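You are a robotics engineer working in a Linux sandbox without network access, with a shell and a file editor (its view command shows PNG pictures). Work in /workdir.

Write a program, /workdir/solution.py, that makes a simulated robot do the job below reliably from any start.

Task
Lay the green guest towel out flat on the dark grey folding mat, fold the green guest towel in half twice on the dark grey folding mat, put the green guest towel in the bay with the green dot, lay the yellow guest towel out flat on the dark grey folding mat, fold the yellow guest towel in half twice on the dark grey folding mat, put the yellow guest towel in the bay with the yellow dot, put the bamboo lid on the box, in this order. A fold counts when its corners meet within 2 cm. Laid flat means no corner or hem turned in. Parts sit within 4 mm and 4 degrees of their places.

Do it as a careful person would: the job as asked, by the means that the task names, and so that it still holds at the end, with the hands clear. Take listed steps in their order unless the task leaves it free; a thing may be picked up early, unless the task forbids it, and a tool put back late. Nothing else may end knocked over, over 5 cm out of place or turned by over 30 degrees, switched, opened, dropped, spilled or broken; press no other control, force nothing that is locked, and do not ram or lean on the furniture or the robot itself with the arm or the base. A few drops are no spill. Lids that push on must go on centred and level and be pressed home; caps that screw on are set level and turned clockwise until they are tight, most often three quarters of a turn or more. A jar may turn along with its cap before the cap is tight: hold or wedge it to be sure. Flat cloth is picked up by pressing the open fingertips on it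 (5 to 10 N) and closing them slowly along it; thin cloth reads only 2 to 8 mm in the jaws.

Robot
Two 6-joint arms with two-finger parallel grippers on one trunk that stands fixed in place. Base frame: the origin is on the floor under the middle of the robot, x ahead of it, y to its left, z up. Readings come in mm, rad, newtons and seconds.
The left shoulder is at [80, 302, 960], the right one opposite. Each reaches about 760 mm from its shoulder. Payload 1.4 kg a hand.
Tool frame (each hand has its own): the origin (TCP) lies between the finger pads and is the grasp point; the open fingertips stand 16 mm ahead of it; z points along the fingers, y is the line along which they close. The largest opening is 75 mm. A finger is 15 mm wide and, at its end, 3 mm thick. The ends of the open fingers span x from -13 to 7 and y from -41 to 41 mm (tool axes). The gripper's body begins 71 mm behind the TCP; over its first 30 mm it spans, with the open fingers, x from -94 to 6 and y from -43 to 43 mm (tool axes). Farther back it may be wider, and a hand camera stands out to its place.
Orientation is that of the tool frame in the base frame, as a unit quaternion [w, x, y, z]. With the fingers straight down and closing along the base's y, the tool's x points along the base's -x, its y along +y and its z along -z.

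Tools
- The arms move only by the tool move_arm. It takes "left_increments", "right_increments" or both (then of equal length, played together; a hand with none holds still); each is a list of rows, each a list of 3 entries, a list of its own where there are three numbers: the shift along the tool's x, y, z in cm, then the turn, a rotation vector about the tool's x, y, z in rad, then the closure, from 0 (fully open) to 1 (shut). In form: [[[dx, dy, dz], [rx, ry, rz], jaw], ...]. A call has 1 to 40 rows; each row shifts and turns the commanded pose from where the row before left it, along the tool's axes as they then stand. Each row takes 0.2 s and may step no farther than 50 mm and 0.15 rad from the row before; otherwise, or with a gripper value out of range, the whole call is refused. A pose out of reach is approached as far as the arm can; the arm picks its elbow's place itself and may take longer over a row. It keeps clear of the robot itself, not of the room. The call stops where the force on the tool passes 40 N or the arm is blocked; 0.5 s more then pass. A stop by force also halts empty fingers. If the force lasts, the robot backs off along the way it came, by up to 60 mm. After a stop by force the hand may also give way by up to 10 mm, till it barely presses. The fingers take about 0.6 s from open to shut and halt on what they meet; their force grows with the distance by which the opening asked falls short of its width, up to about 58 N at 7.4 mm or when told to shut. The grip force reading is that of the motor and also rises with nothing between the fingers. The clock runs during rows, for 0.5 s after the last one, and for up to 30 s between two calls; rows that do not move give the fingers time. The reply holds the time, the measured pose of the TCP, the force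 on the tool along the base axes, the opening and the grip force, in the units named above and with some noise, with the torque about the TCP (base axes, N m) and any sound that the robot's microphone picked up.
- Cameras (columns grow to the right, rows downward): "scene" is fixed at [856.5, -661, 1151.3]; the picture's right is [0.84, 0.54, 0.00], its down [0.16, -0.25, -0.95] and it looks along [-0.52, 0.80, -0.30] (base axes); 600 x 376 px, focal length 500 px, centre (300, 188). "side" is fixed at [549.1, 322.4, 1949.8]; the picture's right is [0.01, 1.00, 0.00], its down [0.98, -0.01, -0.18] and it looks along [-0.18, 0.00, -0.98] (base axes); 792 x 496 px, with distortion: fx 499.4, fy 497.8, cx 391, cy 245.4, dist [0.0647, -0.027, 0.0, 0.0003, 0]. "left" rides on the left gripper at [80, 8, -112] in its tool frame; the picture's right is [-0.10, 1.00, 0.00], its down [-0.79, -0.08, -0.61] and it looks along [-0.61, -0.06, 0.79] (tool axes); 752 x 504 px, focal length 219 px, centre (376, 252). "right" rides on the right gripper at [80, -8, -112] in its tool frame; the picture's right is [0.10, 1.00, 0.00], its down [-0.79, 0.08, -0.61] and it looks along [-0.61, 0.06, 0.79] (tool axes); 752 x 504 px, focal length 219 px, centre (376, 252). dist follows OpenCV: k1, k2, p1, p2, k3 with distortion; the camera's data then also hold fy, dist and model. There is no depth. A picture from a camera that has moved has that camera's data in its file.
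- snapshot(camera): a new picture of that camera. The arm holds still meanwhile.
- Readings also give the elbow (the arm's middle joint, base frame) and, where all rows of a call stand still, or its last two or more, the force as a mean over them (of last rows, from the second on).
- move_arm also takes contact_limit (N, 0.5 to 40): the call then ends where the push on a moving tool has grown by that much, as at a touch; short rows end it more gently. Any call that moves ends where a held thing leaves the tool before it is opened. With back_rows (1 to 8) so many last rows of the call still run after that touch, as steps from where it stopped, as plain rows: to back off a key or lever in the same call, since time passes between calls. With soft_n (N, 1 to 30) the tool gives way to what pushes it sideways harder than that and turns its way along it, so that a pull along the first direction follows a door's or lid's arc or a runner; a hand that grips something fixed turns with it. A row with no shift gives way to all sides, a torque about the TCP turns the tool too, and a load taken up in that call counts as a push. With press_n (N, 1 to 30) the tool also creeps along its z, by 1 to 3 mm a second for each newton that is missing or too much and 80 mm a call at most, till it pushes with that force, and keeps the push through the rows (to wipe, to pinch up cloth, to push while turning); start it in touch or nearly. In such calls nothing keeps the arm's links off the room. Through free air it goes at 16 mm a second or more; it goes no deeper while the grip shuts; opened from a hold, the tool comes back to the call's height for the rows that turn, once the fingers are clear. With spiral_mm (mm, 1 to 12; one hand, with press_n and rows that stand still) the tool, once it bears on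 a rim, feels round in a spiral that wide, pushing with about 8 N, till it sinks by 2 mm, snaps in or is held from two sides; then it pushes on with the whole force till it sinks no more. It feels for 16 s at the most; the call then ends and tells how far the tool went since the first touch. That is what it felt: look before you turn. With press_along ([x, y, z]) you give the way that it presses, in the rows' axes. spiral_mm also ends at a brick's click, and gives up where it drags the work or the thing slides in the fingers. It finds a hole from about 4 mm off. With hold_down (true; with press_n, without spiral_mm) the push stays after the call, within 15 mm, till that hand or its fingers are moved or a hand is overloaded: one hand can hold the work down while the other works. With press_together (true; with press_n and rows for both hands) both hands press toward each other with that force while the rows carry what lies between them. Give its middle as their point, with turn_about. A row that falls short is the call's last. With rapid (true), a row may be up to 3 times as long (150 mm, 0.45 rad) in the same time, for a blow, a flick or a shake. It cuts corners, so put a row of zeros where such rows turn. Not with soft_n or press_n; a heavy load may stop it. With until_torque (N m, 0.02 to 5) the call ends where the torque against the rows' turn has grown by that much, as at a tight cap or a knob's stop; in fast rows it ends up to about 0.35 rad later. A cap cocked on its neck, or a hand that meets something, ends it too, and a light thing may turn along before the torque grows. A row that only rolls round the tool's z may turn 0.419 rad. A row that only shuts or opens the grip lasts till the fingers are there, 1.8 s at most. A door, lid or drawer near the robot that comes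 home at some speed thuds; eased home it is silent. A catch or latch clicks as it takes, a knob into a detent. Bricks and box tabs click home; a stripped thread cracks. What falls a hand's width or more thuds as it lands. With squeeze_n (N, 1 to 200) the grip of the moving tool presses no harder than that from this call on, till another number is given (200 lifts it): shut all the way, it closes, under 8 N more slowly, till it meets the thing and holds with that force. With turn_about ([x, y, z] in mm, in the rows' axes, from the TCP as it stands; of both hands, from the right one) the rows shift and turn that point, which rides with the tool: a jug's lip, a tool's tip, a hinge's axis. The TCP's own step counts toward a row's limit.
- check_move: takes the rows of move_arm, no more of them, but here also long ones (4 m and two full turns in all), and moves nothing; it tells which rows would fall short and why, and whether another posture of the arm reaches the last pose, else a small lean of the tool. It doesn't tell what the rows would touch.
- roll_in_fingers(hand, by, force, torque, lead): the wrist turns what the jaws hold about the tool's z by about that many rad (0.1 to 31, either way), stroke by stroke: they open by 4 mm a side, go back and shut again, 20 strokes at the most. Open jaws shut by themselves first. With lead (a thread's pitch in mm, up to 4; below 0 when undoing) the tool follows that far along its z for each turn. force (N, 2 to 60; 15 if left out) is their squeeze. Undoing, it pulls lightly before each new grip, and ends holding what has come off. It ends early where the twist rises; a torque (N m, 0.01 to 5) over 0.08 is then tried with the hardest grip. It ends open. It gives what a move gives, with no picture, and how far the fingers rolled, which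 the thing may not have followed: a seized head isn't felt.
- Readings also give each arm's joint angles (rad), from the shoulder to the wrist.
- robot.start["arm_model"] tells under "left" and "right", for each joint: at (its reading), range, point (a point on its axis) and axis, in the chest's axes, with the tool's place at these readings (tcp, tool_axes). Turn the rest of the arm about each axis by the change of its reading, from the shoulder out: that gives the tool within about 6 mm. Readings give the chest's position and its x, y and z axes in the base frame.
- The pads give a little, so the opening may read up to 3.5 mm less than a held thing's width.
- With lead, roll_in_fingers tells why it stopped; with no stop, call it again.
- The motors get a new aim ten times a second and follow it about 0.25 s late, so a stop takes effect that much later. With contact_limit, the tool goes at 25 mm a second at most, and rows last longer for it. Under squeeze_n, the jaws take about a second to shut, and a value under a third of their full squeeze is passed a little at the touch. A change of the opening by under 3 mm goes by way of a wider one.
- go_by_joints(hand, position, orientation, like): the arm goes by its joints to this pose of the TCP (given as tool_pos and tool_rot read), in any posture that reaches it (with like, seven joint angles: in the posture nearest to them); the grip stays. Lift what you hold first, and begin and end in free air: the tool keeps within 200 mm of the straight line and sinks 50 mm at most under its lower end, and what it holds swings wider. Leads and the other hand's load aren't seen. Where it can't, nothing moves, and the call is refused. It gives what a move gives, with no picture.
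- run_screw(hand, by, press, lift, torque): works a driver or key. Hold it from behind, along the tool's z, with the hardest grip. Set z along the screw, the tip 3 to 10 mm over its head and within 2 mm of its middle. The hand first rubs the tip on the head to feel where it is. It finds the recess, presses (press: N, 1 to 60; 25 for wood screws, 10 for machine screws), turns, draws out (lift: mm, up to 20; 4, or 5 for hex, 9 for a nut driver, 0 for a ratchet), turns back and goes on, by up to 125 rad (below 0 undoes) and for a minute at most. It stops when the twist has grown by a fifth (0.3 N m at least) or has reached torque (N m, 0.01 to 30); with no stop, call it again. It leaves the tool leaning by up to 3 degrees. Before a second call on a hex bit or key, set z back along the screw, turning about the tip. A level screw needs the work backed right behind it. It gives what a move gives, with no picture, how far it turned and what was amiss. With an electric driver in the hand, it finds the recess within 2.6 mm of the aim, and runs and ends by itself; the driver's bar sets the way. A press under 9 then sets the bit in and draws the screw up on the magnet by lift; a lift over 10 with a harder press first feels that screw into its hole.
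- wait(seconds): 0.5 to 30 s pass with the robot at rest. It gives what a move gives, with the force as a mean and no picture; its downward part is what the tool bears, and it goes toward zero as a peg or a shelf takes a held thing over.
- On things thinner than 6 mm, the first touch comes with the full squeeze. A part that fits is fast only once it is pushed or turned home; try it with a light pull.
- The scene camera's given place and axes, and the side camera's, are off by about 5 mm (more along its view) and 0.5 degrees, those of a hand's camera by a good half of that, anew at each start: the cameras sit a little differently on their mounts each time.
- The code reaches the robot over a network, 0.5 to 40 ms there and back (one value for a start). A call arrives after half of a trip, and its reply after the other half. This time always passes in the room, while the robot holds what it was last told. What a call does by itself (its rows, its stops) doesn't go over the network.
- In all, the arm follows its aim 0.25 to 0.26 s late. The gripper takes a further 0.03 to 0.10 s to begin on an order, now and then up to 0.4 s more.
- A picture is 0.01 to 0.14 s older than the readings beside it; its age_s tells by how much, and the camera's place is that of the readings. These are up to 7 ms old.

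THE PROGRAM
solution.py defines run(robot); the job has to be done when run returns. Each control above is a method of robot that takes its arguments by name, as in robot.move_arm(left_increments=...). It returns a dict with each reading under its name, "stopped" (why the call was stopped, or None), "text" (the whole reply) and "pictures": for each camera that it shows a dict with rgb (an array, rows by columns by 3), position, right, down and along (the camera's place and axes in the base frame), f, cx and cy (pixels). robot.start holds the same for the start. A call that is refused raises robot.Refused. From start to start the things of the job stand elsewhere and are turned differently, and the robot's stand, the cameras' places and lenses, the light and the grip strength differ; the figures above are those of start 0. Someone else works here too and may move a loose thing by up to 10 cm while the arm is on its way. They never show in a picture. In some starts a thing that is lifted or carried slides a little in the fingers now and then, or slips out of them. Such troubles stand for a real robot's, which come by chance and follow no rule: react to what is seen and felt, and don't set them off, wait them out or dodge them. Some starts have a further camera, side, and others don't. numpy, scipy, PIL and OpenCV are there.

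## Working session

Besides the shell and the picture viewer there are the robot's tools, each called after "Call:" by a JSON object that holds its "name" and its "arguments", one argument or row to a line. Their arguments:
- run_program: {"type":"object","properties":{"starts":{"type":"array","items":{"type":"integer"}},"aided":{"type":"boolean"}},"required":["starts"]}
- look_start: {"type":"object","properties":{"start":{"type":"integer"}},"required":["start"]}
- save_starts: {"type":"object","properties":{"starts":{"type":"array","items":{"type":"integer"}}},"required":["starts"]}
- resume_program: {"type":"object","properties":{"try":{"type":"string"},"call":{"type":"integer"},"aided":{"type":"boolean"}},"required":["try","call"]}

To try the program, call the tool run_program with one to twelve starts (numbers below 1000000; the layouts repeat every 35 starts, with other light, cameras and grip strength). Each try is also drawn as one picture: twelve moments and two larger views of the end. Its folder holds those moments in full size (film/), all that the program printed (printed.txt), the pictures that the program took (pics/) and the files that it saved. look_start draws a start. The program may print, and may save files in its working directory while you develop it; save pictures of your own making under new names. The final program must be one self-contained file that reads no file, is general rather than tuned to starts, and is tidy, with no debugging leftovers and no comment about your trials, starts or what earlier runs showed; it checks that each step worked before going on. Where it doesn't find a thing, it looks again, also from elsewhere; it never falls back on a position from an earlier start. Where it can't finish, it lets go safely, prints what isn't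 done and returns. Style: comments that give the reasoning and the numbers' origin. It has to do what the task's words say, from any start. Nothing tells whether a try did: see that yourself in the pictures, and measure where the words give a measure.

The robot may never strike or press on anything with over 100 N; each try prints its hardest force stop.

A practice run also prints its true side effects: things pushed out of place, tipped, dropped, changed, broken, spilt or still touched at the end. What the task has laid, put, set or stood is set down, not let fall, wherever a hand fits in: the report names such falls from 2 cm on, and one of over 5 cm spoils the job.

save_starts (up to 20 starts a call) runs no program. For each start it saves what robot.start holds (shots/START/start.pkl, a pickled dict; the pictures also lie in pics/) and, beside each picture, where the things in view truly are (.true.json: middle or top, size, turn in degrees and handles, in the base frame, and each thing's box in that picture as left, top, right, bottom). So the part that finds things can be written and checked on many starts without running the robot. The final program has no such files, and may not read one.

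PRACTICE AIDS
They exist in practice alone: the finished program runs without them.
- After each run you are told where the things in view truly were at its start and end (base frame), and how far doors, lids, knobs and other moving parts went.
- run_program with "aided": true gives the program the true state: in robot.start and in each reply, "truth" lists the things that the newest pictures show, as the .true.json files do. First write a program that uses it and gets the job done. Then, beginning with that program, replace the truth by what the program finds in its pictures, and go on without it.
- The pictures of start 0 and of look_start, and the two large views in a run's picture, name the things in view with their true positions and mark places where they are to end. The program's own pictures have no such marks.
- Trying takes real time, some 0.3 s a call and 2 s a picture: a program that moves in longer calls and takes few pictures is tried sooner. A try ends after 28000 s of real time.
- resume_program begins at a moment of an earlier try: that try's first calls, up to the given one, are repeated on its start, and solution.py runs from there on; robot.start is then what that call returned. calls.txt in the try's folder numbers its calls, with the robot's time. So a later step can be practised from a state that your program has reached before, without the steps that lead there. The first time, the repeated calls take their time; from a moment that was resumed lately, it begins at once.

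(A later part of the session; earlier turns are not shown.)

View /workdir/view/a.png

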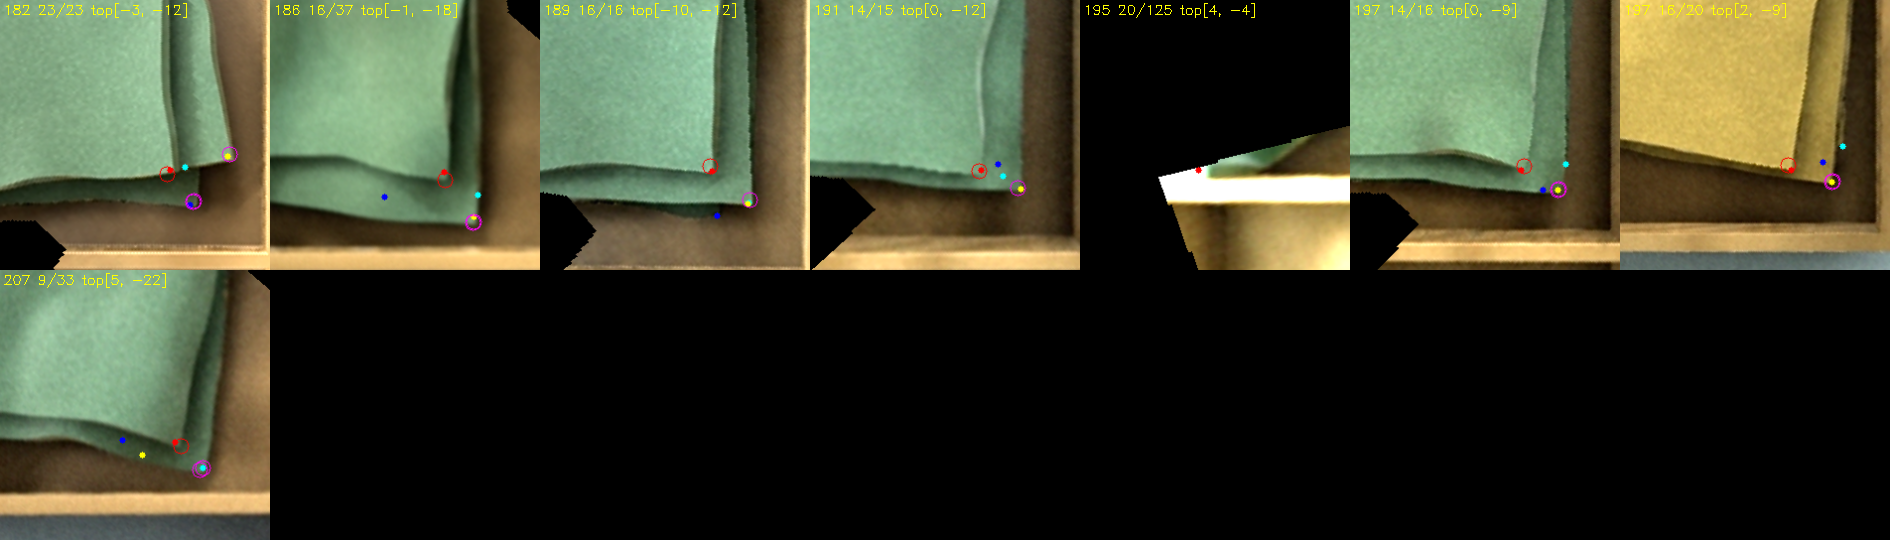

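```bash
cd /workdir && cat src/g_flat.py
```

```text
# ---------------------------------------------------------------------------------------------
# Laying a towel flat
# ---------------------------------------------------------------------------------------------

PINCH_WIDTH = 55.0      # surely raises a pleat that the pads can take
# The pleats of lower layers are lower, so the narrowest pinch that holds takes the top layer alone.
PEEL = dict(widths=(32.0, 41.0, PINCH_WIDTH), height=3.0, push=5.5)
HOLDING = 1.5           # shut jaws read less than this unless they hold cloth, which reads 2 mm or more
ROUNDS = 15             # looks at a towel in one try at laying it flat
ELBOW_ROOM = 55.0       # round a flat towel, for the fingertip that stands beside it in the second fold
STRETCH_MOST = 330.0    # the diagonal, less the two pinches
SPRING = 7.0            # mm by which the two arms stay behind their commands for each newton of pull between them
SPAN = 255.0            # the side of a flat towel's outline, which takes in the cloth's thickness


class Grip:
    """A place to pinch a towel: at a corner, or on a hem."""

    def __init__(self, spot, inward, corner):
        self.spot, self.inward, self.corner = spot, inward, corner

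    @classmethod
    def at_corner(cls, corner):
        """So far in that both open fingertips are on the cloth."""
        depth = np.clip(33 / np.tan(corner.angle / 2), 28, 55)
        return cls(corner.tip + depth * corner.inward, corner.inward, True)

    @classmethod
    def on_top(cls, tip, hems, end):
        """At the corner of a folded towel's top layer."""
        return cls(tip - 22 * (hems + end), -unit(hems + end), True)

    @classmethod
    def on_hem(cls, shape, index):
        inward = np.cross(UP, unit(shape.at(index + 6) - shape.at(index - 6)))
        return cls(shape.at(index) + 28 * inward, inward, False)


def grip_choices(shape):
    """Ways to take the towel up, each with the odds that it helps.

    Hung from two neighbouring corners a towel falls open. Hung from a corner and a point of its hem it
    shows two such corners when laid down, and hung from anywhere its lowest point is a corner.
    """
    choices = []
    count = len(shape.outline)
    for corner in shape.corners:
        grip = Grip.at_corner(corner)
        choices.append((0.06 * corner.odds + 0.002, [grip]))
        for other in shape.corners:
            run = (other.index - corner.index) % count * SPACING
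            if other is not corner and run < count * SPACING / 2 and 120 < dist(corner.tip, other.tip) < 1.1 * TOWEL:
                neighbours = 0.15 + 0.85 * np.exp(-((run - TOWEL) / (25 if run > TOWEL else 55)) ** 2)
                choices.append((corner.odds * other.odds * neighbours, [grip, Grip.at_corner(other)]))
        for way in (-1, 1):
            run = shape.hem(corner, way)
            # A straight hem of a side's length ends at the next corner, however rumpled that may look.
            choices += [(0.9 * corner.odds, [grip, Grip.at_corner(other)]) for other in shape.corners
                        if abs(wrap(corner.index + way * run - other.index, count)) < 16 and 205 < dist(corner.tip, other.tip) < 275]
            run = min(run, 100) - 6
            if run * SPACING > 90:
                choices.append((0.3 * corner.odds * ramp(run * SPACING, 30, 170), [grip, Grip.on_hem(shape, corner.index + way * run)]))
    return choices


def standing(stands, height, **rest):
    """stands: {arm: (spot, R)}. The waypoints with the fingertips this high over the spots."""
    return {arm: Way(touching(spot, R, height), R, **rest) for arm, (spot, R) in stands.items()}


class Spreader(Watcher):
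    """Pinches towels, hangs them from one hand or two, and lays them down."""

    random = np.random.default_rng(0)
    failed = ()         # the grips tried since a towel was last laid down

    def stances(self, arm, grip, leans=(0.15,)):
        """The ways in which a hand can stand on a grip: cost, yaw and orientation. A corner is best pinched across."""
        found = []
        for yaw in bearing(grip.inward) + np.arange(-6, 6) * np.pi / 6:
            if abs(wrap(yaw - arm.outward(grip.spot))) < 2:
                for lean in {level_lean(arm, grip.spot, yaw, self.blocks, PINCH_WIDTH, lean) for lean in leans} - {None}:
                    askew = abs(wrap(yaw - bearing(grip.inward), np.pi)) * grip.corner
                    found.append((0.6 * askew + 0.5 * abs(lean - 0.15), yaw, facing(yaw, lean)))
        return found

    def touch_down(self, stands, start, height, push):
        """Lower the hands from start until they bear on the cloth with push. Returns how high each one stands.

        Near its shoulder an arm is so stiff that a few unforeseen layers would make 40 N: so it goes in steps
        worth 12 N, and stays where the cloth holds it up.
        """
        levels, going = dict.fromkeys(stands, start), list(stands)
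        while going:
            for arm in going:
                levels[arm] = max(height, levels[arm] - 12 * arm.give())
            try:
                self.move({arm: standing(stands, levels[arm], push=push)[arm] for arm in going}, step=9, rest=1)
            except Trouble as trouble:
                # After a stop by force the hand barely presses: it takes up the push again where it is.
                self.note("touch", str(trouble))
                levels.update({arm: max(levels[arm], min(arm.tip[2] - TABLE - 2, levels[arm] + 12)) for arm in going})
                self.move({arm: standing(stands, levels[arm], push=push)[arm] for arm in going}, step=9, rest=1)
            held = {arm: arm.tip[2] - TABLE - 4 for arm in going}
            going = [arm for arm in going if levels[arm] > max(height, held[arm])]
            levels.update({arm: max(levels[arm], level) for arm, level in held.items()})
        return levels

    def pinch(self, stands, widths=(PINCH_WIDTH,), exact=False, height=0.0, push=PINCH_PUSH):
        """Press the open fingertips on the cloth, close them along it and lift a little. A hand that has caught nothing
        tries again with the next of the widths. Returns where they touched."""
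        def over(rise, **rest):
            return {arm: standing(empty, levels[arm] + rise, **rest)[arm] for arm in empty}

        self.reach(standing(stands, height + 70, width=widths[0]))
        for arm in stands:
            self.look(arm)          # calibrates the arm in this very posture
        start, empty, touched = height + (16 if exact else 30), stands, {}
        for width in widths:
            self.insist(standing(empty, start, width=width), step=30)
            self.settle(empty, 1.0 if exact else 4.0)
            levels = self.touch_down(empty, start, height, push)
            touched.update({arm: arm.tip for arm in empty})
            # A row that moves a little lasts 0.2 s; one that only shuts would wait for the fingers.
            self.insist(over(-0.3, width=0, push=push), over(0, width=0, push=push / 2), rows=6, rest=1)
            self.insist(over(12, push=0), rows=2)
            self.note("caught", width, [(arm.name[0], arm.width) for arm in empty])
            empty = {arm: stand for arm, stand in empty.items() if arm.width < HOLDING}
            if not empty:
                return touched
        raise Slip("the fingers have not caught the towel")

    def insist(self, ways, instead=None, **options):
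        """Move; cloth that shifts between the fingers can end a call, which is then made once more."""
        try:
            self.move(ways, **options)
        except Trouble as trouble:
            self.note("closing", str(trouble))
            self.move(instead or ways, **options)

    def check_hold(self, arms):
        if any(arm.width < HOLDING for arm in arms):
            raise Slip("the towel is not in the fingers")

    def release(self, arms, width=45.0):
        """Open, and draw the fingers back along themselves, then up."""
        self.move({arm: Way(width=width) for arm in arms}, rest=1)
        self.move({arm: [Way(p := arm.goal[0] - 35 * arm.goal[1][:, 2]), Way(p + 50 * UP)] for arm in arms}, step=30)

    def let_go(self):
        """After a mishap: lower what is still held onto the mat, open, and rise."""
        holding = [arm for arm in self.arms if arm.jaw > 0.9 and arm.width > HOLDING]
        for ways in ({arm: Way(at(arm.goal[0], min(arm.goal[0][2], TABLE + 45)), push=0) for arm in holding},
                     {arm: Way(width=PINCH_WIDTH, push=0) for arm in self.arms},
                     {arm: Way(at(arm.goal[0] + 30 * unit(arm.goal[0] - self.other(arm).goal[0]), max(arm.goal[0][2], 870)))
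                      for arm in self.arms}):
            with contextlib.suppress(Trouble):
                if ways:
                    self.move(ways, step=30, rest=1)

    def recover(self, trouble):
        """A towel that is not on the table may hang from either hand, unseen in front of the box."""
        self.note("trouble", str(trouble))
        for arm in self.arms if isinstance(trouble, Lost) else [trouble.arm] if isinstance(trouble, Snag) else []:
            with contextlib.suppress(Trouble):
                self.pull_off(arm)
            self.let_go()
        if not isinstance(trouble, (Lost, Snag)):
            self.let_go()

    def pull_off(self, caught):
        """Free a finger that a towel clings to: the other hand takes the hanging cloth and pulls it off.
        Where it takes it, and how the caught hand is turned, differs from try to try."""
        other = self.other(caught)
        top = self.work.point(-10, 0, 300)
        below = top - self.random.uniform(140, 190) * UP
        above, beside = facing(caught.outward(top), 0.8), facing(other.outward(top), 1.3)
        self.reach({caught: Way(top - TIP * above[:, 2], above, 0), other: Way(below - 120 * at(beside[:, 2], 0), beside, OPEN)})
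        self.move({other: Way(below + 10 * at(beside[:, 2], 0))}, step=25, rest=2)
        self.move({other: Way(width=0)}, rest=1)
        self.move({caught: Way(width=OPEN)})
        if other.width < HOLDING:
            return
        # Told to stand some 200 mm farther apart than the cloth allows, the arms pull with 30 N.
        left, turn = heading(self.work.yaw + np.pi / 2), self.random.uniform(0, 1.2)
        self.move({arm: Way(self.work.point(-10, 220 * arm.side, 170), tipped(facing(self.work.yaw - turn * arm.side), -arm.side * left, 0.9))
                   for arm in self.arms}, step=12, rest=1)
        self.move({arm: Way(p := self.work.point(-20, 125 * arm.side, 170), arm.downward(p)) for arm in self.arms})

    def pair(self, middle, yaw, apart, turns, roll=0.0):
        """Both hands with their fingertips to the left and right of middle, in a frame that faces along yaw.

        turns are the hands' yaws in that frame; roll leans them ahead. They lean apart as far as they need to.
        """
        frame = rot(UP * yaw)
        for tilt in np.arange(0.1, 0.85, 0.1):
            ways = {}
            for arm in self.arms:
                tips = middle + frame[:, 1] * arm.side * apart / 2
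                R = frame @ rot([0, -roll, 0]) @ rot([-arm.side * tilt, 0, 0]) @ facing(turns[arm])
                R = arm.leaned(tips - TIP * R[:, 2], R)
                ways[arm] = Way(tips - TIP * R[:, 2], R)
            if arms_gap(*(arm_balls(arm, way.p, way.R) for arm, way in ways.items())) > 8:
                return ways
        raise Trouble("the hands would be too close")

    def move_pair(self, poses, **options):
        self.move({arm: [ways[arm] for ways in poses] for arm in self.arms}, **options)

    def pair_options(self, grips):
        """The ways for both hands to take two grips so that the towel will hang untwisted, best first.

        Each holds: cost, the gap between the arms, the stands, the yaw of the pair of hands, the side of them
        on which the towel lies, and each hand's yaw in that frame when it pinches and when the towel hangs.
        """
        found = []
        for taken in (dict(zip(self.arms, grips)), dict(zip(self.arms, grips[::-1]))):
            yaw = bearing(taken[self.left].spot - taken[self.right].spot) - np.pi / 2
            swing = wrap(self.work.yaw - yaw)
            if abs(swing) > 2.1:
                continue
            # The towel keeps its face up, so it will lie on that side of the hands on which it lies now.
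            side = np.sign(sum(grip.inward for grip in grips) @ heading(yaw)) or 1
            options = {}
            for arm, grip in taken.items():
                inward = bearing(vec(side, -arm.side * grip.corner))
                options[arm] = []
                for cost, hand_yaw, R in self.stances(arm, grip, (0.15, 0.45, 0.7)):
                    ahead = arm.outward(self.work.point(0, 100 * arm.side)) - self.work.yaw
                    wanted = wrap(hand_yaw - bearing(grip.inward) + inward - ahead)
                    turn = np.clip(wanted, -1.45, 1.45)
                    options[arm].append((cost + abs(wanted - turn), arm_balls(arm, touching(grip.spot, R), R),
                                         (grip.spot, R), (hand_yaw - yaw, ahead + turn)))
            for left, right in itertools.product(*options.values()):
                stands, turns = (dict(zip(self.arms, values)) for values in zip(left[2:], right[2:]))
                found.append((left[0] + right[0] + 0.3 * abs(swing), arms_gap(left[1], right[1]), stands, yaw, side, turns))
        return sorted(found, key=lambda option: option[0])

    def hoisting(self, stands, yaw, turns, top):
        """The poses by which both hands lift what they have pinched and bring it to top, side by side."""
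        spots = [spot for spot, _ in stands.values()]
        middle, apart = at(np.mean(spots, 0), TABLE + 85), min(dist(*spots), 175)
        swing = wrap(self.work.yaw - yaw)
        poses = [standing(stands, 85, width=0, push=0)]
        for t in np.linspace(0, 1, 3 + int(abs(swing) / 0.35))[1:]:
            p = at(middle + (top - middle) * t, middle[2] + (top - middle)[2] * min(1, 1.6 * t))
            poses.append(self.pair(p, yaw + swing * t, apart,
                                   {arm: last + (1 - t) * wrap(first - last) for arm, (first, last) in turns.items()}))
        return poses

    def hang_from_two(self, grips, tug=0.0):
        """Pinch, lift, draw the towel taut between the hands and lay it over the work square; a hem that stays short is
        pulled with tug (N). Returns False if the hands cannot take these grips."""
        # What hangs below the fingers: a side less the pinch from two corners, else up to most of the diagonal.
        length = 205 if all(grip.corner for grip in grips) else 260
        top = self.work.point(-20, 0, length + 45)
        least = 8
        for _, gap, stands, yaw, side, turns in self.pair_options(grips):
            if gap > least:
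                with contextlib.suppress(Trouble):
                    poses = self.hoisting(stands, yaw, turns, top)
                    # Friction may leave each hand some 6 mm nearer to the other.
                    nearer = {arm: (spot + 6 * unit(stands[self.other(arm)][0] - spot), R) for arm, (spot, R) in stands.items()}
                    if self.route(standing(stands, 70, width=PINCH_WIDTH), [standing(nearer, 0, push=PINCH_PUSH)] + poses):
                        break
                self.note("refused", gap)
                least = max(least + 2, min(gap, 60) + 6)        # try one with more room
        else:
            return False
        self.pinch(stands, **PEEL)
        self.move_pair(poses, step=35)
        turns = {arm: last for arm, (_, last) in turns.items()}
        # The arms are soft: they stay behind their command once the cloth is taut.
        for apart in np.arange(dist(self.left.tip, self.right.tip) + 20, STRETCH_MOST + tug * SPRING, 20):
            self.move(self.pair(top, self.work.yaw, apart, turns), rest=1)
            self.check_hold(self.arms)
            reached = dist(self.left.tip, self.right.tip)
            if apart - reached > 22 + tug * SPRING * (reached < 205):
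                break
        self.note("taut", reached, apart, side)
        way = -side * heading(self.work.yaw)
        for shift in (0, 15, 30, 50):
            end = self.work.p + 97 * way + shift * unit(self.mat.p - self.work.p)
            poses = [self.pair(p, self.work.yaw, reached + 8, turns) for p in laying_path(end, way, length)]
            if self.allows({arm: [ways[arm] for ways in poses] + [Way(width=45)] for arm in self.arms}):
                break
        self.move_pair(poses, step=30)
        self.check_hold(self.arms)
        self.release(self.arms)
        return True

    def pinch_with_one(self, grips):
        """Pinch the first of these grips that a hand reaches, and return that arm; None if there is none."""
        for grip in grips:
            options = [(cost + dist(grip.spot, arm.foot) / 200 + 0.3 * abs(wrap(yaw - arm.outward(grip.spot))), arm, R)
                       for arm in self.arms for cost, yaw, R in self.stances(arm, grip)]
            for _, arm, R in sorted(options, key=lambda option: option[0])[:8]:
                stands = {arm: (grip.spot, R)}
                if self.route(standing(stands, 70, width=PINCH_WIDTH), [standing(stands, 0, push=PINCH_PUSH)]):
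                    self.pinch(stands, **PEEL)
                    return arm
        return None

    def trail(self, arm, end=None, way=None):
        """Lift what the hand holds and lay it out along way, so that a corner trails; by default across the work
        square toward the shoulder."""
        if end is None:
            way = -heading(self.work.yaw - arm.side * 0.9)
            end = self.work.p + 130 * way
        rise = 300 if self.box.covers(arm.tip) else 200
        path = [arm.nearer(p + TIP * UP, 1.1) for p in [at(arm.tip, TABLE + rise)] + laying_path(end, way, 310, slide=10)]
        self.move({arm: [Way(p, arm.downward(p)) for p in path]}, step=35)
        self.check_hold([arm])
        self.release([arm])

    def ranked(self, colour, choices, whim):
        """The choices of grips, best first. Near the other towel the fingers would take both, and what has just failed
        would fail again. whim varies the order, lest a round that leads nowhere repeat."""
        def odds(choice):
            crowded = any(self.apart_from_other(colour, grip.spot) < 45 for grip in choice[1])
            again = sum(all(any(dist(grip.spot, old.spot) < 10 for old in grips) for grip in choice[1]) and len(grips) == len(choice[1])
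                        for grips in self.failed)
            return choice[0] * self.random.lognormal(0, whim) * 0.01 ** (crowded + again)

        return [grips for _, grips in sorted(choices, key=odds, reverse=True)]

    def lay_out(self, grips):
        """Take the towel up by one grip or two and lay it down. False if they are out of reach."""
        self.note("choice", 0, [(g.spot, g.corner) for g in grips])
        if len(grips) == 2:
            return self.hang_from_two(grips)
        if arm := self.pinch_with_one(grips):
            self.trail(arm)
        return arm is not None

    def spread(self, colour, shape, whim, doubled):
        """One round of taking the towel up and laying it down; one that lies doubled, by one corner only."""
        choices = [choice for choice in grip_choices(shape) if len(choice[1]) == 1 or not doubled]
        for grips in self.ranked(colour, choices, whim):
            self.failed = (*self.failed, grips)
            if self.lay_out(grips):
                self.failed = ()
                return
        raise Trouble("no hand reaches the towel")

    def drag(self, spot, shift, width=0.0, push=3.0):
        """Press the fingertips on the cloth and slide it along; open ones stand across the way."""
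        stop = spot + shift + 10 * unit(shift)      # the hand trails its command by about a centimetre while it rubs
        options = [(dist(spot, arm.foot) / 200 + abs(lean) + (2 * abs(wrap(yaw - bearing(shift), np.pi)) if width else abs(turn)),
                    arm, facing(yaw, lean))
                   for arm in self.arms for turn in np.arange(-1.5, 1.6, 0.25) for yaw in [arm.outward(spot) + turn]
                   for lean in [level_lean(arm, stop, yaw, self.blocks, width)]
                   if lean is not None and can_stand(arm, touching(spot, facing(yaw, lean)), facing(yaw, lean), self.blocks, width, push)]
        for _, arm, R in sorted(options, key=lambda option: option[0])[:8]:
            stands = {arm: (spot, R)}
            if route := self.route(standing(stands, 70, width=width), [standing(stands, 0, push=push), standing({arm: (stop, R)}, 0)]):
                break
        else:
            raise Trouble("no hand reaches the towel")
        self.move(route, rest=1)
        self.move(standing(stands, 20), step=30)
        self.settle([arm], 3.0)
        level = self.touch_down(stands, 20, 0, push)[arm]
        self.move({arm: Way(touching(stop, R, level))}, step=12, rest=1)
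        self.move({arm: [Way(arm.goal[0] - 10 * unit(shift), push=0), Way(touching(spot + shift, R, 70))]}, step=30)

    def intrusion(self, margin):
        """The way out, and how deep each point of the waiting towel's outline is in the work square and this margin."""
        outline = self.outlines.get(self.waiting, np.zeros((0, 3)))
        away = -self.boxward(self.mat) * self.mat.R[:, 1]
        return away, (TOWEL / 2 + margin - (outline - self.work.p) @ away) * self.work.covers(outline, margin)

    def make_room(self, whim):
        """Get the waiting towel out of the way: slide it a little, or lay it out, long and narrow, along the mat's edge."""
        self.outlines.pop(self.waiting)
        try:
            shape = self.towel(self.waiting)
        except Lost:
            return                  # it lies under the other one
        away, depths = self.intrusion(ELBOW_ROOM)
        self.note("room", self.waiting, shape, depths.max())
        deepest = shape.outline[depths > depths.max() - 15].mean(0)
        if depths.max() > 45:
            way = self.mat.R[:, 0] * -np.sign(self.mat.R[0, 0])
            end = self.mat.p + (MAT[1] - 75) * away + 150 * way
            while end[0] < 295:     # nearer than this, the hand would meet the robot
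                end = end - 5 * way
            choices = [choice for choice in grip_choices(shape) if len(choice[1]) == 1]
            if arm := self.pinch_with_one([grip for grip, in self.ranked(self.waiting, choices, whim)]):
                self.trail(arm, end, way)
                self.places[self.waiting] = end - 130 * way
                self.outlines.pop(self.waiting)
                return
        if depths.max() > 0:
            self.drag(deepest + 30 * unit(away + unit(shape.middle - deepest)), away * min(depths.max() + 10, 70), OPEN)

    def smooth(self, shape, tips):
        """Slack shows as two corners being too near each other: draw out the corner that is most so."""
        short = slack(tips)
        spans = tips[:, None] - tips
        pulls = (spans * (short / np.maximum(np.linalg.norm(spans, axis=2), 1))[..., None]).sum(1)
        k = np.linalg.norm(pulls, axis=1).argmax()
        self.drag(tips[k] + 24 * unit(shape.middle - tips[k]), unit(pulls[k]) * (short[k].max() + 5))

    def unpucker(self, shape, tips, tug):
        """Take the two corners of the shortest hem and pull it straight. False if they are out of reach."""
        k = np.linalg.norm(tips - np.roll(tips, 1, 0), axis=1).argmin()
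        self.note("unpucker", tug)
        return self.hang_from_two([Grip(tip + 33 * inward, inward, True) for tip in tips[[k - 1, k]]
                                   for inward in [unit(shape.middle - tip)]], tug)

    def centre(self, shape, tips):
        """Slide an open towel into the work square if it is far from it, off the mat or too near the box; else False.
        One that lies askew is wider than the square, and goes so much farther in."""
        way = self.work.p - shape.middle
        corners, room = self.mat.local(tips + way)[:, :2], self.mat.half - 14
        way = way - self.mat.R[:, :2] @ (np.maximum(corners.max(0) - room, 0) + np.minimum(corners.min(0) + room, 0))
        if np.linalg.norm(way) < (65 if self.mat.covers(tips).all() and self.box.gap(tips) > 20 else 8):
            return False
        # Pulled by its leading edge, it stays flat.
        self.drag(shape.middle + 90 * unit(way), unit(way) * np.clip(np.linalg.norm(way), 20, 90), OPEN)
        return True

    def lay_flat(self, colour):
        """Returns the corners of the flat towel."""
        areas, slacks, clearings, tugs = [], [], 0, itertools.cycle((8, 16, 25))
        for _ in range(ROUNDS):
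            try:
                shape = self.towel(colour)
                tips = shape.square()
                self.note("shape", colour, shape, tips)
                margin = ELBOW_ROOM if tips is not None or not areas else 10
                if clearings < 5 and self.intrusion(margin)[1].max(initial=0) > 10:
                    clearings += 1
                    self.make_room(0.1 * clearings)
                    continue
                if tips is not None:
                    if self.centre(shape, tips):
                        continue
                    slacks.append(slack(tips).sum())
                    gaining = len(slacks) < 3 or slacks[-1] < 0.7 * slacks[-3]
                    if slack(tips).max() < (6 if gaining else 10):
                        return tips
                    if gaining:
                        self.smooth(shape, tips)
                        continue
                slacks, self.places[colour] = [], self.work.p
                if tips is not None and self.unpucker(shape, tips, next(tugs)):
                    continue
                # Pinched through both layers, a towel that lies doubled is laid down doubled again and again.
                areas.append(shape.area / TOWEL ** 2)
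                doubled = (len(areas) >= 3 and np.ptp(areas[-3:]) < 0.07 and areas[-1] < 0.7) or shape.folded()
                self.spread(colour, shape, min(0.06 * len(areas), 0.6), doubled)
            except Lost:
                raise
            except Trouble as trouble:
                self.recover(trouble)
        raise Trouble(f"the {colour} towel does not lie flat")


def slack(tips):
    """By how much each two of four corners are nearer to each other than those of a flat towel."""
    flat = SPAN * np.sqrt([np.roll((0, 1, 2, 1), k) for k in range(4)])
    return np.maximum(flat - np.linalg.norm(tips[:, None] - tips, axis=2), 0)


def laying_path(end, way, length, slide=35.0):
    """Fingertip places that lay down a cloth hanging by length. They follow an arc that sets out level, so the
    lower hem is dragged from the moment it meets the table and cannot curl under."""
    steps = ((-50, length + 25), (0, length), (0.3 * length, 0.9 * length), (0.6 * length, 0.72 * length),
             (0.9 * length, 0.44 * length), (length + slide / 2, 35), (length + slide, 12))
    return [at(end + way * (x - length - slide), TABLE + z) for x, z in steps]
```

```bash
cd /workdir && cat fl.py; python fl.py 067 | cut -c1-250; for f in runs/06[3-7]*/log.txt; do awk -v F=$f '/ end (left|right) way/{e=$0} / pinch /{p=$0} / flap [0-9]/&&!/way/{fl=$0} /over bay/{o=$0} /stowed  /{split(F,a,"/"); sub(/.*pinch/,"",p); sub(/.*flap/,"",fl); sub(/.* z /,"",o); s=$0; sub(/.*XY/,"",s); print a[2], "flap",fl, "|", p, "|", o, "|", s}' $f; done | cut -c1-200
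```

```text
from dev import *
import re,sys
for d in sorted(sum((glob.glob('runs/'+p+'*') for p in sys.argv[1:]),[])):
    if not os.path.exists(d+'/folds.pkl'): continue
    F=[f for f in pickle.load(open(d+'/folds.pkl','rb')) if f['k']==2]
    U=pickle.load(open(d+'/closeups.pkl','rb')) if os.path.exists(d+'/closeups.pkl') else []
    L=open(d+'/log.txt').read().split('\n')
    for i,l in enumerate(L):
        if 'STOWED' in l:
            call=int(re.search(r'#(\d+)',l).group(1)); f=[f for f in F if f['call']<call][-1]; u=[u for u in U if u['call']<call and 'resting' in u][-1]
            w=[x for x in L[:i] if 'pinch 66' in x][-1].split(',')[-1].strip(' )]'); st=[x for x in L[:i] if ' stow ' in x][-1].split('stow')[1]
            fl=[x for x in L[:i] if '  F2  ' in x][-1]; e=eval(re.search(r'e (\[.*?\])',fl).group(1)); xy=re.search(r'XY (\d+)',[x for x in L[:i] if ' stowed ' in x][-1]).group(1)
            p,yaw,half=f['block']; E=u['E']; C=f['C']; ce=np.sort((C-p)@E); o=ce.mean()-np.mean(e)
            flap=np.array(e)+o-(half[1]-50)
            print(d[5:],'w',w,'XY',xy,'flaps',flap.round().astype(int),'est(L2,L1)',((u['resting']-p)@E-(half[1]-50)).round().astype(int),'top',int((u['seen'][0]-p)@E-half[1]+50),'half',half.round(),st[:75])
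063_start20 flap  |  66.0 [('l', 10.6)] | [186, 196, 221, 215] XY 13 top 221 |  31 top 45
063_start3 flap  |  66.0 [('l', 8.6)] | [182, 190, 203, 215] XY 21 top 215 |  12 top 42
063_start71 flap  |  66.0 [('l', 8.8)] | [187, 195, 201, 216] XY 17 top 216 |  14 top 44
063_start75 flap  |  66.0 [('l', 9.3)] | [194, 198, 207, 228] XY 18 top 228 |  16 top 41
063_start75 flap  |  66.0 [('l', 10.5)] | [192, 203, 229, 218] XY 13 top 229 |  28 top 41
063_start80 flap  |  66.0 [('l', 7.8)] | [184, 193, 206, 202] XY 19 top 209 |  22 top 43
064_start20 flap  |  66.0 [('l', 9.0)] | [54, 186, 188, 179] XY 102 top 207 |  140 top 84
065_start107 flap  |  66.0 [('l', 7.9)] | [190, 197, 212, 225] XY 24 top 225 |  17 top 44
065_start107 flap  |  66.0 [('l', 8.4)] | [194, 199, 225, 229] XY 14 top 229 |  29 top 42
065_start107 flap  |  66.0 [('l', 8.4)] | [192, 195, 224, 220] XY 18 top 224 |  22 top 44
065_start107 flap  |  66.0 [('l', 10.3)] | [187, 188, 223, 218] XY 30 top 223 |  18 top 44
065_start118 flap  |  66.0 [('l', 8.2)] | [185, 185, 200, 215] XY 26 top 215 |  28 top 46
065_start121 flap  |  66.0 [('l', 8.8)] | [196, 208, 199, 211] XY 23 top 218 |  28 top 55
065_start125 flap  |  66.0 [('l', 6.9)] | [42, 185, 205, 220] XY 93 top 220 |  158 top 66
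065_start125 flap  |  66.0 [('l', 9.2)] | [203, 206, 221, 227] XY 24 top 228 |  18 top 49
065_start127 flap  |  66.0 [('l', 8.1)] | [186, 197, 208, 209] XY 16 top 212 |  18 top 47
065_start127 flap  |  66.0 [('l', 9.3)] | [188, 201, 219, 217] XY 26 top 222 |  32 top 43
065_start127 flap  |  66.0 [('l', 10.2)] | [177, 185, 222, 214] XY 30 top 235 |  16 top 48
065_start131 flap  |  66.0 [('l', 8.2)] | [192, 196, 209, 218] XY 13 top 223 |  22 top 48
065_start134 flap  |  66.0 [('r', 10.9)] | [203, 205, 215, 225] XY 37 top 225 |  15 top 59
065_start136 flap  |  66.0 [('l', 10.2)] | [187, 200, 224, 217] XY 19 top 224 |  20 top 50
065_start136 flap  |  66.0 [('l', 10.2)] | [185, 194, 222, 217] XY 16 top 222 |  32 top 44
065_start136 flap  |  66.0 [('l', 10.6)] | [180, 190, 200, 216] XY 18 top 216 |  18 top 47
065_start138 flap  |  66.0 [('l', 9.0)] | [183, 211, 223, 219] XY 17 top 223 |  16 top 48
065_start138 flap  |  66.0 [('l', 9.5)] | [187, 192, 220, 219] XY 25 top 220 |  18 top 36
066_start141 flap  |  66.0 [('l', 8.2)] | [207, 190, 217, 217] XY 16 top 217 |  21 top 49
066_start143 flap  |  66.0 [('l', 7.0)] | [20, 174, 212, 215] XY 80 top 215 |  179 top 71
066_start151 flap  |  66.0 [('l', 9.5)] | [196, 179, 189, 208] XY 45 top 249 |  26 top 59
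066_start153 flap  |  66.0 [('l', 8.4)] | [178, 192, 216, 212] XY 22 top 216 |  12 top 39
066_start159 flap  |  66.0 [('l', 9.9)] | [191, 197, 211, 222] XY 24 top 222 |  20 top 38
066_start162 flap  |  66.0 [('r', 7.6)] | [14, 203, 221, 226] XY 92 top 226 |  71 top 59
066_start170 flap  |  66.0 [('r', 7.8)] | [9, 201, 213, 225] XY 89 top 225 |  56 top 72
066_start173 flap  |  66.0 [('l', 7.8)] | [20, 201, 216, 217] XY 83 top 217 |  168 top 66
067_start182 flap  58.65 |  74.65 [('l', 11.2)] | [185, 194, 212, 229] XY 14 top 229 |  23 top 43
067_start186 flap  58.22 |  74.22 [('r', 8.2)] | [11, 172, 210, 192] XY 67 top 210 |  37 top 55
067_start189 flap  55.02 |  71.02 [('l', 8.9)] | [185, 199, 212, 226] XY 20 top 226 |  16 top 41
067_start191 flap  52.69 |  68.69 [('r', 10.9)] | [179, 187, 208, 220] XY 25 top 220 |  16 top 40
067_start195 flap  56.08 |  72.08 [('l', 8.6)] | [58, 192, 212, 233] XY 68 top 233 |  125 top 79
067_start197 flap  54.44 |  70.44 [('r', 10.6)] | [186, 192, 196, 222] XY 21 top 222 |  16 top 42
067_start197 flap  57.47 |  73.47 [('l', 12.2)] | [165, 182, 204, 228] XY 21 top 228 |  21 top 47
067_start207 flap  57.97 |  73.97 [('r', 9.9)] | [9, 161, 183, 204] XY 58 top 204 |  34 top 55Traceback (most recent call last):
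  File "/workdir/fl.py", line 11, in <module>
    w=[x for x in L[:i] if 'pinch 66' in x][-1].split(',')[-1].strip(' )]'); st=[x for x in L[:i] if ' stow ' in x][-1].split('stow')[1]
      ~~~~~~~~~~~~~~~~~~~~~~~~~~~~~~~~~~~~~^^^^
IndexError: list index out of range
```

```bash
cd /workdir && cat src/h_fold.py
```

```text
# ---------------------------------------------------------------------------------------------
# Folding
# ---------------------------------------------------------------------------------------------

# A towel lifted along its middle line hangs in two equal halves, and is folded once it is laid down on
# one of them. Rows: how far short of the crest's place, the fingertips' height, the hand's roll. The long
# drag keeps the hems from curling under, and the roll turns the pinch the way the crest will lie.
FOLD_PATH = ((205, 130, 0.2), (175, 106, 0.3), (125, 86, 0.45), (75, 56, 0.7), (35, 28, 0.9), (0, 18, 0.9))
FIRST_BIAS = 7.0        # makes up for the hands landing some 4 mm short, and leaves the lower half a little longer
# Layers lie 6 mm apart, so in the second fold the outer one falls short by some 18 mm at the end that is turned.
# A slightly slanted first fold lets it stick out there beforehand, which shares that among the two ends.
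FIRST_SLANT = 4.0
HALVES = 240.0          # the two halves together, seen from above: the crease takes up the rest of the side

# The second fold turns one end of the strip over onto the other, which keeps its layers from slipping.
# Rows: share of the way, the fingertips' height, share of the roll.
TURN_PATH = ((0.12, 60, 0.5), (0.35, 95, 1.5), (0.55, 100, 2.1), (0.75, 78, 2.0), (0.95, 45, 1.5), (1, 30, 1))
TURN_ROLL = 0.55
END_WIDTH = 56.0
END_FLAP = 39.0         # from the end to the inner fingertip: a shorter flap slips out, a longer one stays bent back
END_DEPTH = 45.0        # from the hems, whose corners matter; the creased side follows by itself
END_TILT = 0.2          # with one fingertip on the layers, this brings the other one down onto the mat
END_EXTRA = 11.5        # the turned end goes this much beyond its place: it falls back when let go, and again in the bay
END_ROOM = 44.0         # between the strip and the box, for the fingers to leave the turned end
# Measured along the way of the turn and toward the hems: how far the pinch draws the resting end along, and how far
# the inner layer's corner comes to lie from the outer one's.
END_DRAWN, END_STAGGER = vec(-21.5, 5.3), vec(17, 0)
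LAYER = 6.0             # height of one layer


class Folder(Spreader):
    """Folds a flat towel in half twice."""

    def __init__(self, robot):
        super().__init__(robot)
        self.tolerance = 0.0        # how far apart the corners may be found in the present try
        self.refused = 0            # strips in a row
        self.aims = dict.fromkeys(self.arms, FIRST_BIAS)        # how far beyond the middle of its side each hand pinches

    def first_fold(self, colour, tips):
        """Each hand takes the middle of a side; the crest is laid toward the robot. Returns the side (1: left) toward
        which the second fold is to go."""
        middles = (tips + np.roll(tips, -1, 0)) / 2
        options = []
        for k in range(4):
            across = unit(middles[k] - middles[k - 2])
            ahead = np.cross(across, UP)
            stands = {}
            for arm, edge in zip(self.arms, (middles[k], middles[k - 2])):
                spot = edge - 22 * arm.side * across + self.aims[arm] * ahead
                yaw = bearing(-arm.side * across)
                lean = level_lean(arm, spot, yaw, self.blocks, PINCH_WIDTH, 0.3)
                if lean is not None:
                    stands[arm] = spot, facing(yaw, lean)
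            if len(stands) == 2:
                options.append((wrap(self.work.yaw - bearing(ahead)), stands))
        for swing, stands in sorted(options, key=lambda option: abs(option[0])):
            crest, poses = self.doubling(stands, swing)
            if poses:
                break
        else:
            raise Trouble("the hands do not reach the towel's sides")
        strip, side = self.strip_at(crest), self.boxward(self.work)
        if stand := self.end_stand(colour, strip, side):
            side = stand[0].side
        slant = FIRST_SLANT * side * heading(self.work.yaw - swing)
        stands = {arm: (spot + arm.side * slant, R) for arm, (spot, R) in stands.items()}
        self.pinch(stands, exact=True)
        self.note("pinched", stands)
        self.move_pair(poses, step=25)
        self.check_hold(stands)
        # Drawn out level, the lower fingers do not lift the crest again.
        self.move({arm: Way(width=35) for arm in stands}, rest=1)
        self.move({arm: Way(arm.goal[0] - 25 * heading(self.work.yaw) + 4 * UP) for arm in stands}, step=12)
        self.move({arm: [Way(p := arm.goal[0] - 15 * arm.goal[1][:, 2]), Way(p + 50 * UP)] for arm in stands}, step=30)
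        self.places[colour] = strip.p
        return side

    def strip_at(self, crest):
        return Block(crest + TOWEL / 4 * heading(self.work.yaw), self.work.yaw, (TOWEL / 4, SPAN / 2), TABLE)

    def correct_aims(self, strip, ends, side):
        """Each hand misses by much the same from fold to fold. A pinch 1 mm farther on shortens the upper half by 2 mm
        at that end; 0.7 of what exceeds the scatter of 3 mm is made up for."""
        for arm in self.arms:
            upper, lower = ends[arm.side]
            miss = (upper - lower) @ strip.R[:, 0] + 2 * (1 + FIRST_SLANT * side * arm.side)
            self.aims[arm] = np.clip(self.aims[arm] + 0.35 * (miss - np.clip(miss, -3, 3)), FIRST_BIAS - 10, FIRST_BIAS + 10)
        self.note("aims", *map(float, self.aims.values()))

    def find_strip(self, colour):
        """The strip, x to its hems, and for its left (1) and right (-1) end the corners of its upper and lower half."""
        shape = self.towel(colour, close=True)
        strip, filled = shape.rectangle(self.work.yaw)
        self.note("folded", colour, 1, shape, strip, filled)
        if abs(strip.half[0] * 2 - 135) > 20 or abs(strip.half[1] * 2 - 258) > 20 or abs(filled - 1) > 0.1:
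            raise Trouble("the first fold is not even")
        hems, left, ends = strip.R[:, 0], strip.R[:, 1], {}
        crease, along, _ = line_through(shape.side(strip.yaw + np.pi)[::-1])
        for side in (1, -1):
            upper, *tips = self.open_corners(colour, strip.point(*strip.half * (1, side), 2 * LAYER), hems, side * left, LAYER)
            lower = max(tips, key=lambda tip: dist(tip, upper))
            if dist(upper, lower) < 3.5:        # the upper half hides the lower one, which has what is left of the side
                lower = lower - max(0, 2 * np.cross(upper - crease, along)[2] - HALVES) * hems
            ends[side] = np.array([upper, lower])
            self.note("apart", dist(*ends[side]), 0)
        # A shift of the upper half along the strip shows only at the end that it uncovers.
        shift = sum(side * min(side * (upper - lower) @ left, 0) for side, (upper, lower) in ends.items())
        for upper, lower in ends.values():
            lower += ((upper - lower) @ left - shift) * left
        return strip, ends

    def outer_corner(self, colour, view, near, outward, layers):
        """The corner of the towel's outline that points outward near that place; the place itself if none is seen."""
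        with contextlib.suppress(Trouble):
            shape = towel_shape([view], colour, Block(near, self.work.yaw, (130, 130), TABLE), self.blocks, 5 * layers)
            for corner in shape.corners:
                if dist(corner.tip, near) < 25 and corner.inward @ unit(outward) < -0.85 and not corner.hidden:
                    return corner.tip
        return near

    def doubling(self, stands, swing):
        """The place for the crest, as near to that in the work square as the rolled hands have room, and the poses
        that lift the cloth at the stands, turn it by swing and lay it down there. No poses if there is no room."""
        middle = np.mean([spot for spot, _ in stands.values()], 0)
        way, turn = -heading(self.work.yaw), rot(UP * swing)
        wanted = self.work.p + 100 * way
        while wanted[0] < 375:      # the rolled hands need this much room behind them
            wanted = wanted - 5 * way

        def laying(crest, short, height, roll):
            return standing({arm: (crest - short * way + turn @ (spot - middle), tipped(turn @ R, -way, roll))
                             for arm, (spot, R) in stands.items()}, height)

        def has_room(crest):
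            return all(can_stand(arm, end.p - back * end.R[:, 2], end.R, self.blocks, OPEN)
                       for short in (0, -25) for arm, end in laying(crest, short, *FOLD_PATH[-1][1:]).items()
                       for back in (0, 15))

        def cost(crest):
            return dist(crest, wanted) + 10 * max(0, END_ROOM - self.box.gap(self.strip_at(crest).corners()))

        crests = [wanted - short * way + beside * np.cross(UP, way) for short in range(0, 131, 10) for beside in range(-90, 91, 10)]
        for crest in itertools.islice(filter(has_room, sorted(crests, key=cost)), 0, 30, 5):
            poses = [standing(stands, 125, width=0, push=0)] + [laying(crest, *row) for row in FOLD_PATH]
            if self.route(standing(stands, 70, width=PINCH_WIDTH), [standing(stands, 0, push=PINCH_PUSH)] + poses):
                return crest, poses
        return wanted, None

    def end_stand(self, colour, strip, side):
        """The hand that turns an end of the strip, by choice that of this side, its stand there and its orientation before
        it is tipped; None if neither can. Each hand can only turn the far end toward its own side: the other way round
        its wrist would have to lean too much."""
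        options = []
        for arm in self.arms:
            way = arm.side * strip.R[:, 1]
            spot = strip.point(strip.half[0] - END_DEPTH, 0) + (END_FLAP - END_WIDTH / 2 - strip.half[1]) * way
            crowded = self.apart_from_other(colour, spot - END_WIDTH / 2 * way) < 20
            for lean in {level_lean(arm, spot, strip.yaw, self.blocks, END_WIDTH, lean) for lean in (0, 0.3, 0.6)} - {None}:
                options.append((abs(lean) + 3 * crowded + 2 * (arm.side != side), arm, way, spot, facing(strip.yaw, lean)))
        for _, arm, way, spot, R in sorted(options, key=lambda option: option[0]):
            stands = {arm: (spot, tipped(R, way, END_TILT))}
            over, away = turning(spot, spot + (2 * strip.half[1] - 2 * END_FLAP + END_EXTRA + 2) * way, R)
            if self.route(standing(stands, 70, width=END_WIDTH),
                          [standing(stands, 0, push=PINCH_PUSH)] + [{arm: pose} for pose in over + away]):
                return arm, stands, R
        return None

    def slide(self, colour, block, serves):
        """Slide a folded towel to the nearest place on the mat that serves."""
        shifts = sorted((self.mat.R @ vec(x, y, 0) for x in range(-120, 121, 30) for y in range(-120, 121, 30)), key=np.linalg.norm)
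        for shift in shifts[1:]:
            there = Block(block.p + shift, block.yaw, block.half, TABLE)
            if self.mat.covers(there.corners()).all() and self.apart_from_other(colour, there.p) > 100 and serves(there):
                self.note("slide", shift)
                edge = 1 / np.abs(block.local(block.p + unit(shift))[:2] / block.half).max()
                self.drag(block.p + (edge - 45) * unit(shift), shift + 10 * unit(shift), 50, 5)
                self.places[colour] = there.p
                return
        raise Trouble("the hands cannot work on the folded towel anywhere near")

    def second_fold(self, colour, strip, ends, arm, stands, R):
        """One hand pinches an end of the strip, one fingertip on it and one beyond it, and lays it on the other end.
        Returns the stack, x to its hems, the direction of its open end, and by how much its bottom layer is short of that."""
        way, hems = axes = np.array([arm.side * strip.R[:, 1], strip.R[:, 0]])
        touched = self.pinch(stands, [END_WIDTH], exact=True, height=3, push=8)[arm]
        if arm.width < 5:       # the doubled flap is four thicknesses of 2 mm
            raise Slip("the end of the strip is not wholly in the fingers")
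        # The inner fingertip has drawn the whole strip along with it, and lifts the flap between it and the end.
        flap, beside = axes @ (touched - ends[-arm.side].mean(0)) + (END_WIDTH / 2, 0)
        resting = ends[arm.side] + END_DRAWN @ axes
        # The more the hand leans, the farther short of the hems the flap falls.
        offset = vec(END_EXTRA - flap, beside + 20 * (R[:, 2] @ hems - 0.3)) @ axes
        start = arm.tip
        self.move({arm: turning(start, resting.mean(0) + offset, R)[0][:-2]}, step=20, rest=1)
        outer = max(resting, key=lambda tip: tip @ way)
        resting = resting + ((self.outer_corner(colour, self.look(arm), outer, way + hems, 2) - outer) @ way) * way
        over, away = turning(start, resting.mean(0) + offset, R)
        self.note("stage", "top", arm, way, hems, resting.mean(0), outer)
        self.move({arm: over[-2:]}, step=20)
        self.settle([arm], 2.5)
        self.check_hold([arm])
        self.note("end", arm, way, flap, arm.tip - touched)
        self.move({arm: away[0]}, rest=1)
        self.move({arm: away[1:]}, step=11)
        self.places[colour] = strip.p + TOWEL / 5 * way
        stack, way = self.find_stack(colour, strip.yaw, way)
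        corner = at(stack.point(stack.half[0] - 3, 0) + stack.half[1] * way, TABLE + 4.3 * LAYER)
        corners = self.open_corners(colour, corner, stack.R[:, 0], way, 2 * LAYER)
        self.note("resting", resting)
        # The resting corners may be hidden now; where they are reckoned to lie is good to about 3 mm.
        apart = farthest([*corners, *(tip + 3 * unit(at(corners.mean(0) - tip, 0)) for tip in resting)])
        self.note("apart", apart, self.tolerance)
        if apart > self.tolerance:
            raise Uneven(apart, [Grip.on_top(corners[0], stack.R[:, 0], way)])
        return stack, way, stack.half[1] - ((resting - stack.p) @ way).min()

    def find_stack(self, colour, yaw, way):
        shape = self.towel(colour, close=True)
        stack, filled = shape.rectangle(yaw)
        way = stack.R[:, 1] * np.sign(stack.R[:, 1] @ way)
        self.note("folded", colour, 2, shape, stack, filled)
        self.note("layers", colour, stack.R[:, 0], way, "F2")
        if np.abs(stack.half * 2 - 131).max() > 25 or abs(filled - 1) > 0.14:
            raise Trouble("the second fold is not even")
        return stack, way

    def open_corners(self, colour, corner, hems, end, drop):
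        """The corners that show near that one, of which the lower ones lie by about drop below it. From a little
        outside, each layer's edge shows as a dark band; where that is out of reach, it is looked at from farther in."""
        boxed = self.box.covers(corner)
        for outward, height in itertools.product((12, 0, -20, -45), (215, 190) if boxed else (175,)):
            with contextlib.suppress(Trouble):
                view = self.peer(corner - 10 * (hems + end), (outward + 10) * (hems + end), height)
                self.note("closeup", colour, corner, hems, end, boxed, drop, outward)
                corners = Closeup(view, colour, corner, hems, end, boxed).corners(drop)
                self.note("corners", corners)
                return corners
        raise Trouble("the folded towel's corners cannot be made out")

    def fold_twice(self, colour, tips):
        """Returns what second_fold does. A strip that would make an uneven stack is refused at once, while it is still
        easy to open; the more have been refused in a row, the less is asked."""
        side = self.first_fold(colour, tips)
        for attempt in range(4):
            strip, ends = self.find_strip(colour)
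            if not attempt:
                self.correct_aims(strip, ends, side)
            stand = self.end_stand(colour, strip, side)
            if stand is None:
                self.slide(colour, strip, lambda there: self.end_stand(colour, there, side))
                continue
            apart = unevenness(strip, ends, stand[0].side)
            self.note("strip", strip, ends, stand[0].side, apart)
            if apart > self.tolerance - max(2.3 - self.refused, 0):
                self.refused += 1
                raise Uneven(apart, [Grip.on_top(upper, strip.R[:, 0], end * strip.R[:, 1]) for end, (upper, _) in ends.items()])
            try:
                self.refused = 0
                return self.second_fold(colour, strip, ends, *stand)
            except Slip as slip:
                self.recover(slip)
        raise Trouble("the fingers do not catch the end of the strip")


def unevenness(strip, ends, side):
    """How far apart the two corners of either end will lie after the second fold; side is the end that will rest."""
    resting, turned = ((upper - lower) @ np.c_[side * strip.R[:, 1], strip.R[:, 0]] for upper, lower in (ends[side], ends[-side]))
    return max(np.linalg.norm(resting), np.linalg.norm(END_STAGGER + turned * (-0.8, 0.8)))     # the layers slip as they turn


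def turning(start, end, R):
    """The waypoints that carry a pinched end from start over to end, and those that then draw the fingers out of it."""
    way = unit(at(end - start, 0))

    def pose(spot, height, roll, width):
        rolled = tipped(R, -way, roll * TURN_ROLL)
        return Way(touching(spot, rolled, height), rolled, width, 0)

    return ([pose(start + (end - start) * share, height, roll, 0) for share, height, roll in TURN_PATH],
            [pose(end + beyond * way, height, roll, 40) for beyond, height, roll in ((0, 30, 1), (32, 44, 0.7), (70, 64, 0.4), (73, 105, 0))])
```

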